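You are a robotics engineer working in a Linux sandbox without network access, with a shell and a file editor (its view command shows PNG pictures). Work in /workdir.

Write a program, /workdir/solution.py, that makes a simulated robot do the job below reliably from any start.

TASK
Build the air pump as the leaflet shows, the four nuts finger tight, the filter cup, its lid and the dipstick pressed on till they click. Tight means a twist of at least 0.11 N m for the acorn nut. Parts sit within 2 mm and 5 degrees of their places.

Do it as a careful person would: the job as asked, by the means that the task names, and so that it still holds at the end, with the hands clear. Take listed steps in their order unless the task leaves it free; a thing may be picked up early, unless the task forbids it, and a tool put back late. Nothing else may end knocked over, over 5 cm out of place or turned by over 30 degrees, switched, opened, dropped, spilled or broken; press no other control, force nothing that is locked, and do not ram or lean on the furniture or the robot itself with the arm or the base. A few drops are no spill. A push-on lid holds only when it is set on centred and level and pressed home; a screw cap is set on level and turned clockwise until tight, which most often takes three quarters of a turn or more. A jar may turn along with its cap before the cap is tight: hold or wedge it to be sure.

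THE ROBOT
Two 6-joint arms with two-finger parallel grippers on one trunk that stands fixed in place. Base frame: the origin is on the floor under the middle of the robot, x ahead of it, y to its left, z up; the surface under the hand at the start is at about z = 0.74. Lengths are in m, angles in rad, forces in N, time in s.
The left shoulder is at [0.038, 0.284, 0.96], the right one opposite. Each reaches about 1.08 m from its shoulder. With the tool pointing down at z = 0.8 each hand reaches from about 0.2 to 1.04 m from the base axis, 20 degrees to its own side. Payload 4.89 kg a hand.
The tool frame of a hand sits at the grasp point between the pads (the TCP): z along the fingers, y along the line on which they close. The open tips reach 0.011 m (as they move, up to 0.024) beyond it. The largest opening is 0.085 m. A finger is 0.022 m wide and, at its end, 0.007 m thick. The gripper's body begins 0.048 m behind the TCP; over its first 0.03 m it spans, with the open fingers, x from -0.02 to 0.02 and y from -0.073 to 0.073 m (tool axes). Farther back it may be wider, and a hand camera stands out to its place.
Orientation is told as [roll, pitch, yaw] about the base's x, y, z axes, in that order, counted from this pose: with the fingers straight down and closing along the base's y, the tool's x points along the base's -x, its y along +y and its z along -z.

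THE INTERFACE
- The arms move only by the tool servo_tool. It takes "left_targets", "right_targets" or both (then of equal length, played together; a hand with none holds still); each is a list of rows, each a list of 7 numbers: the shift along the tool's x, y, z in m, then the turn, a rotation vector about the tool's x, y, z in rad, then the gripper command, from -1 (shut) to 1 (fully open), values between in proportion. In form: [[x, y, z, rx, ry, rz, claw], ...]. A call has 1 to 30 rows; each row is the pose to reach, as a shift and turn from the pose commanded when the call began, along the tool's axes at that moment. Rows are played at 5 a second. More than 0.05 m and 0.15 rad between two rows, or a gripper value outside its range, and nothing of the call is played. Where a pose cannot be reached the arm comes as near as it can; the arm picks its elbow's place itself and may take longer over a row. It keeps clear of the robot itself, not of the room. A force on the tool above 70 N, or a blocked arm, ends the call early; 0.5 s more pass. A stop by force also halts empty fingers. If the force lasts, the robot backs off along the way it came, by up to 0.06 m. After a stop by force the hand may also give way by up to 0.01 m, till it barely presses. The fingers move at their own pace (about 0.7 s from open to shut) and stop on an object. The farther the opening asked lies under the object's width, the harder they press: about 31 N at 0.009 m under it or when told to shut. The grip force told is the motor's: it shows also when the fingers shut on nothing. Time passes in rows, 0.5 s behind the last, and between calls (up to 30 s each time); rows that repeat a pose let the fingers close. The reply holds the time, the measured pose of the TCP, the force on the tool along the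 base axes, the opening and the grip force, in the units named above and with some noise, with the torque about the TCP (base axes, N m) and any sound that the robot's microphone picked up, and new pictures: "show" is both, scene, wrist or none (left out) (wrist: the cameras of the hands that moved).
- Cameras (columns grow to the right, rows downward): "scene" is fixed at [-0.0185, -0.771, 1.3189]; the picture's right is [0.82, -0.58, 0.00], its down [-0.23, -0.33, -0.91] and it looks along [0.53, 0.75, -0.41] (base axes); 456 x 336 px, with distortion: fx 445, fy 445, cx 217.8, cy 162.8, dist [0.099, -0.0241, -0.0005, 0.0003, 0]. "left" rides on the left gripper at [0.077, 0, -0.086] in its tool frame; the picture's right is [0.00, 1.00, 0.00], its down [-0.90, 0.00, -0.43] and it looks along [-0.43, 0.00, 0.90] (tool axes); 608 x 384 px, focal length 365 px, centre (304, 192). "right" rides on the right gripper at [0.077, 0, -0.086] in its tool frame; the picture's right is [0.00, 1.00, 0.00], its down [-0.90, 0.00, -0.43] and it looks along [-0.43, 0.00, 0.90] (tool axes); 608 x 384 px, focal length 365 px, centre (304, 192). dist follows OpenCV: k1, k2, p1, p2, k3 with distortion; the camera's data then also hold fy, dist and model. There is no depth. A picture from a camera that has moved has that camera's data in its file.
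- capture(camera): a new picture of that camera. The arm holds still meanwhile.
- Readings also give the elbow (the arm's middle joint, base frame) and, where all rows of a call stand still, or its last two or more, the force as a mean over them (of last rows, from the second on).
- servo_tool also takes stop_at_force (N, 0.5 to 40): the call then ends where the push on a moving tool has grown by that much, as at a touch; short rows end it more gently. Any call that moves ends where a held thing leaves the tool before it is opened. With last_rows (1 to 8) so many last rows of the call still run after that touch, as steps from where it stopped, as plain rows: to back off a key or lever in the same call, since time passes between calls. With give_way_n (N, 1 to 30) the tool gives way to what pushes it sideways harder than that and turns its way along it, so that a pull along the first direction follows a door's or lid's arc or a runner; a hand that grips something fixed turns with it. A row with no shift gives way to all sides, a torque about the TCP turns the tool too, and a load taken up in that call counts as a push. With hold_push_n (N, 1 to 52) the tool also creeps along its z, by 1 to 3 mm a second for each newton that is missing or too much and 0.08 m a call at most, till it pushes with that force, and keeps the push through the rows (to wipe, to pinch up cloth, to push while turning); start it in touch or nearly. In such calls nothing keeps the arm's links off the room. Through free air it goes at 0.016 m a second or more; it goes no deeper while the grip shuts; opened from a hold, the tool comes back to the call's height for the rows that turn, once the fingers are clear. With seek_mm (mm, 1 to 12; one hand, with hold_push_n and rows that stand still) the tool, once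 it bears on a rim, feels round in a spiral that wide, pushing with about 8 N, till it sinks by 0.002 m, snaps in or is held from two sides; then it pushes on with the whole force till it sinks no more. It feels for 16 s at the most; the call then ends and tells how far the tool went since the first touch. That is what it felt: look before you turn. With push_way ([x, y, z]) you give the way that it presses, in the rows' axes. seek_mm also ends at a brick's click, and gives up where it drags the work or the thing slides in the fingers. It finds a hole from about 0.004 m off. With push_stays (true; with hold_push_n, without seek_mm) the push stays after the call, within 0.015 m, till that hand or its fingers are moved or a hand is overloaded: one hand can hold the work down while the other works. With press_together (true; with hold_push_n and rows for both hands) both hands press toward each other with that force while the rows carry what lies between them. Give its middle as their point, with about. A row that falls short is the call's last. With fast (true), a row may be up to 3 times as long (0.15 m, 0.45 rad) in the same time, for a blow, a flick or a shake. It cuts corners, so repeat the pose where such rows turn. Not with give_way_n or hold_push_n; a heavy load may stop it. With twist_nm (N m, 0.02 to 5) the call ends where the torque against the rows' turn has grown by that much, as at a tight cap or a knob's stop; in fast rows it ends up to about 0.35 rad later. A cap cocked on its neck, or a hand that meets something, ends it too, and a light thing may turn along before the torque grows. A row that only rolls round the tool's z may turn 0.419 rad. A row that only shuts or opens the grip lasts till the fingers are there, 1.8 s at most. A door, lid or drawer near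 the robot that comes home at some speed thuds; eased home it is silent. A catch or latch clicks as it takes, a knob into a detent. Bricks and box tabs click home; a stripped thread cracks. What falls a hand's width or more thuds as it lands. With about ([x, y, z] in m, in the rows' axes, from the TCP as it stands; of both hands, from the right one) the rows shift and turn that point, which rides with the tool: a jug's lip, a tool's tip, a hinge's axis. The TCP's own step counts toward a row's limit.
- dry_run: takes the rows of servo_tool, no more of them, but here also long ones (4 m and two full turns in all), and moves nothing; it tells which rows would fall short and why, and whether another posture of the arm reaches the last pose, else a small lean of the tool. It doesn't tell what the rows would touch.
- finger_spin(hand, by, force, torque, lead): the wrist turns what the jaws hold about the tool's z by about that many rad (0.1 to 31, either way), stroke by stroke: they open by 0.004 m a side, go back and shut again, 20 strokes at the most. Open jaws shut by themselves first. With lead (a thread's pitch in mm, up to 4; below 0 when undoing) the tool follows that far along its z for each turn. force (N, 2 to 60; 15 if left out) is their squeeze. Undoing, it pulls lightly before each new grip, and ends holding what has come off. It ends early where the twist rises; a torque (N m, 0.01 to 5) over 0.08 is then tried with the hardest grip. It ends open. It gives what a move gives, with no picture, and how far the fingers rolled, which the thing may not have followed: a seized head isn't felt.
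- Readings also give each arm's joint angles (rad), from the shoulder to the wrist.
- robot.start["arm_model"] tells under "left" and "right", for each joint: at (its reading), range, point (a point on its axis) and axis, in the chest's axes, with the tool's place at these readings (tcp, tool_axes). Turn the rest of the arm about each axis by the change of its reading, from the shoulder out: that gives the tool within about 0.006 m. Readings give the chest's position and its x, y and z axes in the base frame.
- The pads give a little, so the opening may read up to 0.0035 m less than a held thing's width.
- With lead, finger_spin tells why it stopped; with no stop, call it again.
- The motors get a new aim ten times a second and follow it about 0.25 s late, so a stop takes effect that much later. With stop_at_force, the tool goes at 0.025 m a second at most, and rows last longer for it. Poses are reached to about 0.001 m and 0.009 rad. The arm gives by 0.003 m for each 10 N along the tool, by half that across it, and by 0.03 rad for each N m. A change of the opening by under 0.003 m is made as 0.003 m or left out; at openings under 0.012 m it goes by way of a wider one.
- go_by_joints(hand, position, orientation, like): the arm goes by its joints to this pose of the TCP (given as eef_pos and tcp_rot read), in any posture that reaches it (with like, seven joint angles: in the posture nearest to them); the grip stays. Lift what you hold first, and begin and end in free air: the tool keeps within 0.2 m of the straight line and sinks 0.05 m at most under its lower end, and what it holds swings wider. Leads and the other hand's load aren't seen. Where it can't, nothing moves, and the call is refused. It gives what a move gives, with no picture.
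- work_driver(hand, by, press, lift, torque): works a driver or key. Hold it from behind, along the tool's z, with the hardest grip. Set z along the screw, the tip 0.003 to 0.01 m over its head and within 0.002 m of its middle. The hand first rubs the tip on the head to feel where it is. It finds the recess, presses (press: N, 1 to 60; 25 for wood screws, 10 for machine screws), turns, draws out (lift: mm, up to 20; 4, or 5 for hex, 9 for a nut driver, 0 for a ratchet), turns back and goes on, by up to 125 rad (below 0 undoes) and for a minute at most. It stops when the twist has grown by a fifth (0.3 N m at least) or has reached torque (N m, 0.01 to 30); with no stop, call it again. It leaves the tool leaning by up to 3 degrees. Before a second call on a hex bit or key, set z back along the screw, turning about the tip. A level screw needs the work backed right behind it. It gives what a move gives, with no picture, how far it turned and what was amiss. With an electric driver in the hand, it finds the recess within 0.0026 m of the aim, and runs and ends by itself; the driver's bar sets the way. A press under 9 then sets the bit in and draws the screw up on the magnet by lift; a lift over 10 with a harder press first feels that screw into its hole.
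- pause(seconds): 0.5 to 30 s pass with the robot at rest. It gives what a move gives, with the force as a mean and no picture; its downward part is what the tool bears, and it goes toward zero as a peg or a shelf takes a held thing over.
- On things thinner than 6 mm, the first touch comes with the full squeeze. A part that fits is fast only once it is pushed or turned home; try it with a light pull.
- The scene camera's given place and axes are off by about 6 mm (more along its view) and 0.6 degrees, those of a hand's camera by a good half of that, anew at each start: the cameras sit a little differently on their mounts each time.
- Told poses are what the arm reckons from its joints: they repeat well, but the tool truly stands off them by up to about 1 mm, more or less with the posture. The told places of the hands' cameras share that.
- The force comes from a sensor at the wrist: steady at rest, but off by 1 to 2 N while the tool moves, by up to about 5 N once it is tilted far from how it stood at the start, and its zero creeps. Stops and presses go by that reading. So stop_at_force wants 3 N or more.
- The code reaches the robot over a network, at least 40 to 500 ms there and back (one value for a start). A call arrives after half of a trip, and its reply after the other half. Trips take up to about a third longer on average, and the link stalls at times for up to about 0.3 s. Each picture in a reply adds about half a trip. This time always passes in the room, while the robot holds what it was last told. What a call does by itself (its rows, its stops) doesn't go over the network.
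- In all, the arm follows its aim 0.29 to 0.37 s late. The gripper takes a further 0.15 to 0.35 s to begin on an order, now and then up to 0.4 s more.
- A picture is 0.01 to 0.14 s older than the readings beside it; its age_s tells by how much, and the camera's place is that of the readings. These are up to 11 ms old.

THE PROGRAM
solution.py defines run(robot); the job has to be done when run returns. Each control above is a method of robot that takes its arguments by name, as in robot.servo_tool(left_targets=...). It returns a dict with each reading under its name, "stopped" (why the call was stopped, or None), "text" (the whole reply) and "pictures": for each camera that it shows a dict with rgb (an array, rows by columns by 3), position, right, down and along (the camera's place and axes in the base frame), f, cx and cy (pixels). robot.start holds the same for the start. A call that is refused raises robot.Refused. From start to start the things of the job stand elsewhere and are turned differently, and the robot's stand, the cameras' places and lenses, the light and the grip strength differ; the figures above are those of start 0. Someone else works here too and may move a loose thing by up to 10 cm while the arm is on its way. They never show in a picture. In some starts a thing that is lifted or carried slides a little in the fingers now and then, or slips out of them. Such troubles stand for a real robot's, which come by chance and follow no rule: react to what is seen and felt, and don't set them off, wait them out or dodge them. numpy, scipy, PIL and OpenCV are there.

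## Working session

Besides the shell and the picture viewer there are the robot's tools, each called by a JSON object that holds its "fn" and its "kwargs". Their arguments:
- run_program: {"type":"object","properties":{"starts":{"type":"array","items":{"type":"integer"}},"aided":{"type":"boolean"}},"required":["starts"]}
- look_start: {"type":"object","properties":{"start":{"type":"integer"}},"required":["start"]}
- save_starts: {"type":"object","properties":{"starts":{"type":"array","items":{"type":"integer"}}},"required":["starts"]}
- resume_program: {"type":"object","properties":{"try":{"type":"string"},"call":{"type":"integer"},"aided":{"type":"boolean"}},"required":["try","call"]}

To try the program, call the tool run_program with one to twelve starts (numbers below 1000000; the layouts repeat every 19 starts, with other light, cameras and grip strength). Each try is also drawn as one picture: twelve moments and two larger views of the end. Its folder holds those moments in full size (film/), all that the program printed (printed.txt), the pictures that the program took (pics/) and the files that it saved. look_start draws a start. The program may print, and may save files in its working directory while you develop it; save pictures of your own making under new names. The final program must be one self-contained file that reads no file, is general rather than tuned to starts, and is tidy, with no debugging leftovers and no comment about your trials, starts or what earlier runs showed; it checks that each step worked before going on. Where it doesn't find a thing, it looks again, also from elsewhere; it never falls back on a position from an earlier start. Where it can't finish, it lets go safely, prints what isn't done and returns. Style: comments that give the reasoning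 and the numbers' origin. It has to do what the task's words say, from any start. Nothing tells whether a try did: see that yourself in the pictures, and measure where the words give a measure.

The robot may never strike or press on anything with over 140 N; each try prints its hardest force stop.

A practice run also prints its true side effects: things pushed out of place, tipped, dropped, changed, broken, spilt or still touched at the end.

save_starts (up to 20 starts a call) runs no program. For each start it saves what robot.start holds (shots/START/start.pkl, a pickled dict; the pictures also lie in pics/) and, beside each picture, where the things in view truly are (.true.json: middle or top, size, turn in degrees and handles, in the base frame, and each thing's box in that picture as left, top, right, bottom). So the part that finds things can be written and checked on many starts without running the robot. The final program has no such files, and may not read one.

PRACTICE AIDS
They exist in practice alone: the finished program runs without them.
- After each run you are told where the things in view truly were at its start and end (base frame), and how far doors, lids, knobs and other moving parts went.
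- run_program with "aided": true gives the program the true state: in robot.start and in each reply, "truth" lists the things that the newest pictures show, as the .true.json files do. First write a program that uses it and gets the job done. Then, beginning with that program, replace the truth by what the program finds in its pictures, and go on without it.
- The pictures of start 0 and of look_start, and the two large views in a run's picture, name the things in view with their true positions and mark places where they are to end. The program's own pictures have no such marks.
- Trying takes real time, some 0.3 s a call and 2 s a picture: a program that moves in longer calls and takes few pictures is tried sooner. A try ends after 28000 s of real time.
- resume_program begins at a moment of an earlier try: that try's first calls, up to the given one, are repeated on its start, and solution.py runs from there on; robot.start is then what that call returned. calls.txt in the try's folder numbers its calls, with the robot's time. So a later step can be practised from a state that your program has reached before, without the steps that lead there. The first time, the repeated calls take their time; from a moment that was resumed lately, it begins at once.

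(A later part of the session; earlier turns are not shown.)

{"fn": "run_program", "kwargs": {"starts": [114,115,116,117,118,119,121,127], "aided": true}}

```text
start 114: the program ran to its end; ended at 280 s after 119 calls; force stops 0; side effects: none; picture: runs/024_start114/film.png
truly, at the start (base frame, m): base gasket middle [0.583, 0.282, 0.762], turned -86.0 degrees; copper gasket middle [0.479, 0.388, 0.762], turned -87.0 degrees; head gasket middle [0.568, 0.389, 0.762], turned -83.0 degrees; valve plate middle [0.501, 0.28, 0.765], turned -90.0 degrees; finned cylinder middle [0.364, 0.103, 0.77], turned -92.0 degrees; intake valve middle [0.638, -0.217, 0.748], turned 170.0 degrees; outlet valve middle [0.432, 0.087, 0.748], turned 65.0 degrees; cylinder head middle [0.373, 0.382, 0.756], turned -108.0 degrees; stud washer middle [0.585, -0.065, 0.76], turned -90.0 degrees; stud washer middle [0.585, -0.115, 0.76], turned -90.0 degrees; stud washer middle [0.585, -0.165, 0.76], turned -90.0 degrees; stud washer middle [0.585, -0.215, 0.76], turned -90.0 degrees; filter element middle [0.553, -0.35, 0.751], turned 110.0 degrees; acorn nut middle [0.46, 0.045, 0.747], turned -16.0 degrees; acorn nut middle [0.538, 0.183, 0.747], turned 19.0 degrees; acorn nut middle [0.623, -0.317, 0.747], turned -53.0 degrees
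truly, at the end (base frame, m): base gasket middle [0.583, 0.282, 0.762], turned -86.0 degrees; copper gasket middle [0.479, 0.388, 0.762], turned -87.0 degrees; head gasket middle [0.568, 0.389, 0.762], turned -83.0 degrees; valve plate middle [0.501, 0.28, 0.765], turned -90.0 degrees; finned cylinder middle [0.364, 0.103, 0.77], turned -92.0 degrees; intake valve middle [0.638, -0.217, 0.748], turned 170.0 degrees; outlet valve middle [0.432, 0.087, 0.748], turned 65.0 degrees; cylinder head middle [0.373, 0.382, 0.756], turned -108.0 degrees; filter element middle [0.553, -0.35, 0.751], turned 110.0 degrees; acorn nut middle [0.46, 0.045, 0.747], turned -16.0 degrees; acorn nut middle [0.538, 0.183, 0.747], turned 19.0 degrees; acorn nut middle [0.623, -0.317, 0.747], turned -53.0 degrees; acorn nut middle [0.467, -0.058, 0.747], turned 95.0 degrees; filter cup middle [0.468, -0.19, 0.749], turned 121.0 degrees; filter lid middle [0.528, -0.029, 0.754], turned -174.0 degrees; oil dipstick middle [0.412, -0.037, 0.75], turned 64.0 degrees
The pump is built.

start 115: the program ran to its end; ended at 287 s after 113 calls; force stops 0; side effects: none; picture: runs/024_start115/film.png
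truly, at the start (base frame, m): base gasket middle [0.477, 0.183, 0.762], turned -87.0 degrees; copper gasket middle [0.39, 0.294, 0.762], turned -92.0 degrees; head gasket middle [0.479, 0.292, 0.762], turned -90.0 degrees; valve plate middle [0.391, 0.184, 0.765], turned -87.0 degrees; finned cylinder middle [0.297, 0.072, 0.77], turned 1.0 degrees; intake valve middle [0.492, -0.098, 0.748], turned -104.0 degrees; outlet valve middle [0.241, -0.195, 0.748], turned -63.0 degrees; cylinder head middle [0.38, 0.413, 0.756], turned -165.0 degrees; stud washer middle [0.485, -0.165, 0.76], turned -90.0 degrees; stud washer middle [0.485, -0.215, 0.76], turned -90.0 degrees; stud washer middle [0.485, -0.265, 0.76], turned -90.0 degrees; stud washer middle [0.485, -0.315, 0.76], turned -90.0 degrees; filter element middle [0.434, -0.247, 0.751], turned -166.0 degrees; acorn nut middle [0.533, -0.089, 0.747], turned 103.0 degrees; acorn nut middle [0.375, -0.125, 0.747], turned -16.0 degrees; acorn nut middle [0.444, -0.144, 0.747], turned -173.0 degrees
truly, at the end (base frame, m): base gasket middle [0.477, 0.183, 0.762], turned -87.0 degrees; copper gasket middle [0.39, 0.294, 0.762], turned -92.0 degrees; head gasket middle [0.479, 0.292, 0.762], turned -90.0 degrees; valve plate middle [0.391, 0.184, 0.765], turned -87.0 degrees; finned cylinder middle [0.297, 0.072, 0.77], turned 1.0 degrees; intake valve middle [0.492, -0.098, 0.748], turned -104.0 degrees; outlet valve middle [0.276, -0.267, 0.748], turned -62.0 degrees; cylinder head middle [0.38, 0.413, 0.756], turned -165.0 degrees; stud washer middle [0.485, -0.215, 0.76], turned -90.0 degrees; stud washer middle [0.485, -0.265, 0.76], turned -90.0 degrees; stud washer middle [0.485, -0.315, 0.76], turned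 -90.0 degrees; filter element middle [0.434, -0.247, 0.751], turned -166.0 degrees; acorn nut middle [0.533, -0.089, 0.747], turned 103.0 degrees; acorn nut middle [0.375, -0.125, 0.747], turned -16.0 degrees; acorn nut middle [0.444, -0.144, 0.747], turned -173.0 degrees; acorn nut middle [0.309, -0.086, 0.747], turned -22.0 degrees
The pump is built.

start 116: the program ran to its end; ended at 290 s after 122 calls; force stops 0; side effects: none; picture: runs/024_start116/film.png
truly, at the start (base frame, m): base gasket middle [0.536, 0.235, 0.762], turned -89.0 degrees; copper gasket middle [0.45, 0.344, 0.762], turned -86.0 degrees; head gasket middle [0.53, 0.342, 0.762], turned -90.0 degrees; valve plate middle [0.439, 0.233, 0.765], turned -85.0 degrees; finned cylinder middle [0.391, -0.106, 0.77], turned 91.0 degrees; intake valve middle [0.557, -0.056, 0.748], turned -171.0 degrees; outlet valve middle [0.409, 0.052, 0.748], turned -69.0 degrees; cylinder head middle [0.309, 0.368, 0.756], turned 156.0 degrees; stud washer middle [0.535, -0.115, 0.76], turned -90.0 degrees; stud washer middle [0.535, -0.165, 0.76], turned -90.0 degrees; stud washer middle [0.535, -0.215, 0.76], turned -90.0 degrees; stud washer middle [0.535, -0.265, 0.76], turned -90.0 degrees; filter element middle [0.39, -0.2, 0.751], turned 46.0 degrees; acorn nut middle [0.439, 0.112, 0.747], turned -48.0 degrees; acorn nut middle [0.327, 0.1, 0.747], turned -31.0 degrees; acorn nut middle [0.356, 0.032, 0.747], turned 13.0 degrees
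truly, at the end (base frame, m): copper gasket middle [0.45, 0.344, 0.762], turned -86.0 degrees; valve plate middle [0.439, 0.233, 0.765], turned -85.0 degrees; finned cylinder middle [0.391, -0.106, 0.77], turned 91.0 degrees; intake valve middle [0.557, -0.056, 0.748], turned -171.0 degrees; cylinder head middle [0.309, 0.368, 0.756], turned 156.0 degrees; stud washer middle [0.535, -0.215, 0.76], turned -90.0 degrees; stud washer middle [0.535, -0.265, 0.76], turned -90.0 degrees; filter element middle [0.39, -0.2, 0.751], turned 46.0 degrees; acorn nut middle [0.514, -0.383, 0.747], turned -118.0 degrees; filter cup middle [0.575, -0.41, 0.749], turned -167.0 degrees; filter lid middle [0.415, -0.372, 0.754], turned -16.0 degrees; oil dipstick middle [0.46, -0.128, 0.75], turned 121.0 degrees; rotor vane middle [0.41, -0.671, 0.762], turned 0.0 degrees; rotor vane middle [0.41, -0.635, 0.762], turned 0.0 degrees; cylinder liner middle [0.53, -0.785, 0.758], turned -50.0 degrees; end plate middle [0.53, -0.67, 0.747], turned -115.0 degrees
The pump is built.

start 117: the program ran to its end; ended at 299 s after 119 calls; force stops 0; side effects: none; picture: runs/024_start117/film.png
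truly, at the start (base frame, m): base gasket middle [0.631, 0.234, 0.762], turned -89.0 degrees; copper gasket middle [0.542, 0.335, 0.762], turned -79.0 degrees; head gasket middle [0.625, 0.335, 0.762], turned -87.0 degrees; valve plate middle [0.554, 0.221, 0.764], turned -95.0 degrees; finned cylinder middle [0.467, 0.021, 0.77], turned -155.0 degrees; intake valve middle [0.484, -0.058, 0.748], turned 44.0 degrees; outlet valve middle [0.475, -0.117, 0.748], turned 56.0 degrees; cylinder head middle [0.418, 0.302, 0.756], turned -112.0 degrees; stud washer middle [0.635, -0.115, 0.76], turned -90.0 degrees; stud washer middle [0.635, -0.165, 0.76], turned -90.0 degrees; stud washer middle [0.635, -0.215, 0.76], turned -90.0 degrees; stud washer middle [0.635, -0.265, 0.76], turned -90.0 degrees; filter element middle [0.582, -0.169, 0.751], turned -69.0 degrees; acorn nut middle [0.588, -0.08, 0.747], turned 90.0 degrees; acorn nut middle [0.6, -0.244, 0.747], turned -8.0 degrees; acorn nut middle [0.569, -0.309, 0.747], turned 83.0 degrees
truly, at the end (base frame, m): base gasket middle [0.631, 0.234, 0.762], turned -89.0 degrees; copper gasket middle [0.542, 0.335, 0.762], turned -79.0 degrees; head gasket middle [0.625, 0.335, 0.762], turned -87.0 degrees; valve plate middle [0.554, 0.221, 0.764], turned -95.0 degrees; finned cylinder middle [0.467, 0.021, 0.77], turned -155.0 degrees; intake valve middle [0.484, -0.058, 0.748], turned 44.0 degrees; outlet valve middle [0.475, -0.117, 0.748], turned 56.0 degrees; cylinder head middle [0.418, 0.302, 0.756], turned -112.0 degrees; stud washer middle [0.635, -0.115, 0.76], turned -90.0 degrees; stud washer middle [0.635, -0.165, 0.76], turned -90.0 degrees; stud washer middle [0.635, -0.215, 0.76], turned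 -90.0 degrees; stud washer middle [0.635, -0.265, 0.76], turned -90.0 degrees; filter element middle [0.582, -0.169, 0.751], turned -69.0 degrees; acorn nut middle [0.588, -0.08, 0.747], turned 90.0 degrees; acorn nut middle [0.6, -0.244, 0.747], turned -8.0 degrees; acorn nut middle [0.569, -0.309, 0.747], turned 83.0 degrees
The pump is built.

start 118: the program ran to its end; ended at 256 s after 112 calls; force stops 0; side effects: none; picture: runs/024_start118/film.png
truly, at the start (base frame, m): base gasket middle [0.482, 0.181, 0.762], turned -86.0 degrees; copper gasket middle [0.394, 0.3, 0.762], turned -85.0 degrees; head gasket middle [0.481, 0.295, 0.762], turned -86.0 degrees; valve plate middle [0.386, 0.17, 0.765], turned -95.0 degrees; finned cylinder middle [0.291, 0.276, 0.77], turned -115.0 degrees; intake valve middle [0.395, -0.129, 0.748], turned 156.0 degrees; outlet valve middle [0.4, -0.179, 0.748], turned -44.0 degrees; cylinder head middle [0.306, -0.019, 0.756], turned -45.0 degrees; stud washer middle [0.485, -0.165, 0.76], turned -90.0 degrees; stud washer middle [0.485, -0.215, 0.76], turned -90.0 degrees; stud washer middle [0.485, -0.265, 0.76], turned -90.0 degrees; stud washer middle [0.485, -0.315, 0.76], turned -90.0 degrees; filter element middle [0.443, -0.118, 0.751], turned 106.0 degrees; acorn nut middle [0.409, -0.267, 0.747], turned -10.0 degrees; acorn nut middle [0.347, -0.402, 0.747], turned -27.0 degrees; acorn nut middle [0.247, -0.132, 0.747], turned 6.0 degrees
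truly, at the end (base frame, m): base gasket middle [0.482, 0.181, 0.762], turned -86.0 degrees; copper gasket middle [0.394, 0.3, 0.762], turned -85.0 degrees; head gasket middle [0.481, 0.295, 0.762], turned -86.0 degrees; valve plate middle [0.386, 0.17, 0.765], turned -95.0 degrees; finned cylinder middle [0.291, 0.276, 0.77], turned -115.0 degrees; stud washer middle [0.485, -0.315, 0.76], turned -90.0 degrees; acorn nut middle [0.347, -0.402, 0.747], turned -27.0 degrees; oil dipstick middle [0.548, -0.3, 0.75], turned 149.0 degrees; rotor vane middle [0.36, -0.685, 0.762], turned 0.0 degrees; rotor vane middle [0.36, -0.721, 0.762], turned 0.0 degrees; end plate middle [0.48, -0.72, 0.747], turned -115.0 degrees; cylinder liner middle [0.48, -0.835, 0.758], turned -50.0 degrees
The pump is built.

start 119: the program ran to its end; ended at 281 s after 117 calls; force stops 0; side effects: none; picture: runs/024_start119/film.png
truly, at the start (base frame, m): base gasket middle [0.533, 0.271, 0.762], turned -90.0 degrees; copper gasket middle [0.439, 0.396, 0.762], turned -90.0 degrees; head gasket middle [0.537, 0.392, 0.762], turned -92.0 degrees; valve plate middle [0.437, 0.282, 0.765], turned -87.0 degrees; finned cylinder middle [0.306, 0.163, 0.77], turned -171.0 degrees; intake valve middle [0.583, -0.113, 0.748], turned -121.0 degrees; outlet valve middle [0.367, -0.215, 0.748], turned 93.0 degrees; cylinder head middle [0.335, 0.385, 0.756], turned -55.0 degrees; stud washer middle [0.535, -0.065, 0.76], turned -90.0 degrees; stud washer middle [0.535, -0.115, 0.76], turned -90.0 degrees; stud washer middle [0.535, -0.165, 0.76], turned -90.0 degrees; stud washer middle [0.535, -0.215, 0.76], turned -90.0 degrees; filter element middle [0.469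, -0.196, 0.751], turned -33.0 degrees; acorn nut middle [0.442, 0.173, 0.747], turned -168.0 degrees; acorn nut middle [0.616, 0.169, 0.747], turned -136.0 degrees; acorn nut middle [0.372, -0.15, 0.747], turned 108.0 degrees
truly, at the end (base frame, m): base gasket middle [0.533, 0.271, 0.762], turned -90.0 degrees; valve plate middle [0.437, 0.282, 0.765], turned -87.0 degrees; finned cylinder middle [0.306, 0.163, 0.77], turned -171.0 degrees; intake valve middle [0.583, -0.113, 0.748], turned -121.0 degrees; outlet valve middle [0.367, -0.215, 0.748], turned 93.0 degrees; cylinder head middle [0.335, 0.385, 0.756], turned -55.0 degrees; stud washer middle [0.535, -0.115, 0.76], turned -90.0 degrees; stud washer middle [0.535, -0.165, 0.76], turned -90.0 degrees; stud washer middle [0.535, -0.215, 0.76], turned -90.0 degrees; filter element middle [0.469, -0.196, 0.751], turned -33.0 degrees; acorn nut middle [0.442, 0.173, 0.747], turned -168.0 degrees; filter cup middle [0.473, -0.037, 0.749], turned 128.0 degrees; filter lid middle [0.354, 0.031, 0.754], turned -11.0 degrees; rotor vane middle [0.41, -0.621, 0.762], turned 0.0 degrees; rotor vane middle [0.41, -0.585, 0.762], turned 0.0 degrees; cylinder liner middle [0.53, -0.735, 0.758], turned -50.0 degrees
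The pump is built.

start 121: the program ran to its end; ended at 282 s after 116 calls; force stops 0; side effects: none; picture: runs/024_start121/film.png
truly, at the start (base frame, m): base gasket middle [0.723, 0.223, 0.762], turned -94.0 degrees; copper gasket middle [0.637, 0.338, 0.762], turned -90.0 degrees; head gasket middle [0.73, 0.342, 0.762], turned -90.0 degrees; valve plate middle [0.635, 0.227, 0.765], turned -90.0 degrees; finned cylinder middle [0.555, 0.095, 0.77], turned 44.0 degrees; intake valve middle [0.608, -0.026, 0.748], turned -143.0 degrees; outlet valve middle [0.504, -0.209, 0.748], turned -20.0 degrees; cylinder head middle [0.516, 0.324, 0.756], turned 84.0 degrees; stud washer middle [0.735, -0.115, 0.76], turned -90.0 degrees; stud washer middle [0.735, -0.165, 0.76], turned -90.0 degrees; stud washer middle [0.735, -0.215, 0.76], turned -90.0 degrees; stud washer middle [0.735, -0.265, 0.76], turned -90.0 degrees; filter element middle [0.792, -0.025, 0.751], turned 26.0 degrees; acorn nut middle [0.695, -0.34, 0.747], turned -56.0 degrees; acorn nut middle [0.689, -0.147, 0.747], turned -50.0 degrees; acorn nut middle [0.775, -0.153, 0.747], turned 159.0 degrees
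truly, at the end (base frame, m): base gasket middle [0.723, 0.223, 0.762], turned -94.0 degrees; copper gasket middle [0.637, 0.338, 0.762], turned -90.0 degrees; head gasket middle [0.73, 0.342, 0.762], turned -90.0 degrees; valve plate middle [0.635, 0.227, 0.765], turned -90.0 degrees; finned cylinder middle [0.555, 0.095, 0.77], turned 44.0 degrees; intake valve middle [0.608, -0.026, 0.748], turned -143.0 degrees; outlet valve middle [0.504, -0.209, 0.748], turned -20.0 degrees; cylinder head middle [0.516, 0.324, 0.756], turned 84.0 degrees; stud washer middle [0.735, -0.215, 0.76], turned -90.0 degrees; stud washer middle [0.735, -0.265, 0.76], turned -90.0 degrees; filter element middle [0.792, -0.025, 0.751], turned 26.0 degrees; acorn nut middle [0.695, -0.34, 0.747], turned -56.0 degrees; acorn nut middle [0.689, -0.147, 0.747], turned -50.0 degrees; acorn nut middle [0.775, -0.153, 0.747], turned 159.0 degrees; acorn nut middle [0.604, -0.188, 0.747], turned 111.0 degrees; filter cup middle [0.537, -0.138, 0.749], turned -66.0 degrees
The pump is built.

start 127: the program ran to its end; ended at 295 s after 117 calls; force stops 0; side effects: none; picture: runs/024_start127/film.png
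truly, at the start (base frame, m): base gasket middle [0.63, 0.177, 0.762], turned -90.0 degrees; copper gasket middle [0.535, 0.292, 0.762], turned -90.0 degrees; head gasket middle [0.636, 0.291, 0.762], turned -89.0 degrees; valve plate middle [0.545, 0.175, 0.765], turned -85.0 degrees; finned cylinder middle [0.458, 0.008, 0.77], turned -107.0 degrees; intake valve middle [0.487, -0.12, 0.748], turned -68.0 degrees; outlet valve middle [0.452, -0.365, 0.748], turned -27.0 degrees; cylinder head middle [0.453, 0.229, 0.756], turned -87.0 degrees; stud washer middle [0.635, -0.165, 0.76], turned -90.0 degrees; stud washer middle [0.635, -0.215, 0.76], turned -90.0 degrees; stud washer middle [0.635, -0.265, 0.76], turned -90.0 degrees; stud washer middle [0.635, -0.315, 0.76], turned -90.0 degrees; filter element middle [0.55, -0.3, 0.751], turned 131.0 degrees; acorn nut middle [0.472, 0.131, 0.747], turned -55.0 degrees; acorn nut middle [0.569, -0.19, 0.747], turned 78.0 degrees; acorn nut middle [0.399, -0.121, 0.747], turned -119.0 degrees
truly, at the end (base frame, m): copper gasket middle [0.535, 0.292, 0.762], turned -90.0 degrees; finned cylinder middle [0.458, 0.008, 0.77], turned -107.0 degrees; intake valve middle [0.487, -0.12, 0.748], turned -68.0 degrees; outlet valve middle [0.452, -0.365, 0.748], turned -27.0 degrees; cylinder head middle [0.453, 0.229, 0.756], turned -87.0 degrees; stud washer middle [0.635, -0.265, 0.76], turned -90.0 degrees; stud washer middle [0.635, -0.315, 0.76], turned -90.0 degrees; filter element middle [0.55, -0.3, 0.751], turned 131.0 degrees; acorn nut middle [0.569, -0.19, 0.747], turned 78.0 degrees; acorn nut middle [0.399, -0.121, 0.747], turned -119.0 degrees; acorn nut middle [0.656, -0.122, 0.747], turned -11.0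 degrees; filter cup middle [0.631, 0.094, 0.749], turned 72.0 degrees; filter lid middle [0.425, -0.468, 0.754], turned -175.0 degrees; oil dipstick middle [0.504, -0.22, 0.75], turned -151.0 degrees; rotor vane middle [0.51, -0.685, 0.762], turned 0.0 degrees; rotor vane middle [0.51, -0.721, 0.762], turned 0.0 degrees
The pump is built.
```

```bash
cd /workdir; grep -h PINCH runs/024_*/log.txt | cut -c15-130 | sort; grep -h 'EXP failed' runs/024_*/log.txt | cut -c9-90 | sort | uniq -c
```

```text
      8 EXP failed acorn nut IndexError('list index out of range') ,'survey','find_pump')]
      3 EXP failed base gasket IndexError('list index out of range') ,'survey','find_pump'
      4 EXP failed copper gasket IndexError('list index out of range') ,'survey','find_pum
      8 EXP failed cylinder head IndexError('list index out of range') ,'survey','find_pum
      6 EXP failed dipstick IndexError('list index out of range') ,'survey','find_pump')][
      2 EXP failed dipstick Mishap('no plan') )[1]>0 else -1|                        ~~~~~
      7 EXP failed filter cup IndexError('list index out of range') ,'survey','find_pump')
      1 EXP failed filter cup IndexError('list index out of range') .height+.014)][0],rng)
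      8 EXP failed filter element IndexError('list index out of range') ,'survey','find_pu
      8 EXP failed filter lid IndexError('list index out of range') ,'survey','find_pump')
      8 EXP failed finned cylinder IndexError('list index out of range') ,'survey','find_p
      1 EXP failed head gasket IndexError('list index out of range') ,'survey','find_pump'
      8 EXP failed intake valve IndexError('list index out of range') ,'survey','find_pump
      8 EXP failed outlet valve IndexError('list index out of range') ,'survey','find_pump
      8 EXP failed valve plate IndexError('list index out of range') ,'survey','find_pump'
     16 EXP failed washer IndexError('list index out of range') ,'survey','find_pump')][0]
```

```bash
cd /workdir; grep -h DROP runs/024_*/log.txt | cut -c14-130 | sed 's/heard//; s/None/-/g; s/  */ /g' | sort
```

```text
(no output)
```

```bash
cd /workdir && wc -l src/*.py dev/*.py && ls runs | tail -30
```

```text
   165 src/a_geometry.py
   325 src/b_arm.py
   383 src/c_vision.py
   118 src/d_parts.py
   213 src/e_bench.py
   232 src/f_grasps.py
   470 src/g_job.py
     3 dev/_state.py
    37 dev/ba.py
     6 dev/build.py
    44 dev/collect0.py
    16 dev/ds.py
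    37 dev/env.py
    71 dev/exp1.py
    19 dev/geo.py
    66 dev/lib0.py
   102 dev/log.py
     7 dev/mkresume.py
     9 dev/mont.py
    72 dev/plan.py
    34 dev/pumpfit.py
    17 dev/reach.py
    21 dev/resume.py
     1 dev/stop.py
    18 dev/t1.py
     7 dev/t10.py
    15 dev/t11.py
     7 dev/t12.py
    16 dev/t13.py
    13 dev/t14.py
     7 dev/t15.py
    12 dev/t16.py
    12 dev/t17.py
     9 dev/t18.py
     7 dev/t19.py
    12 dev/t2.py
     8 dev/t20.py
    21 dev/t21.py
    11 dev/t22.py
    11 dev/t23.py
    13 dev/t24.py
    14 dev/t25.py
    19 dev/t26.py
    15 dev/t27.py
    21 dev/t28.py
    16 dev/t29.py
    61 dev/t3.py
     7 dev/t30.py
     5 dev/t31.py
    18 dev/t4.py
    13 dev/t5.py
    16 dev/t6.py
    73 dev/t7.py
    31 dev/t8.py
     7 dev/t9.py
  2983 total
018_start14
018_start15
018_start3
018_start5
018_start8
018_start9
019_start7
020_start7
021_start7
022_start7
023_start100
023_start101
023_start103
023_start104
023_start106
023_start108
023_start111
023_start112
023_start113
023_start95
023_start96
023_start98
024_start114
024_start115
024_start116
024_start117
024_start118
024_start119
024_start121
024_start127
```

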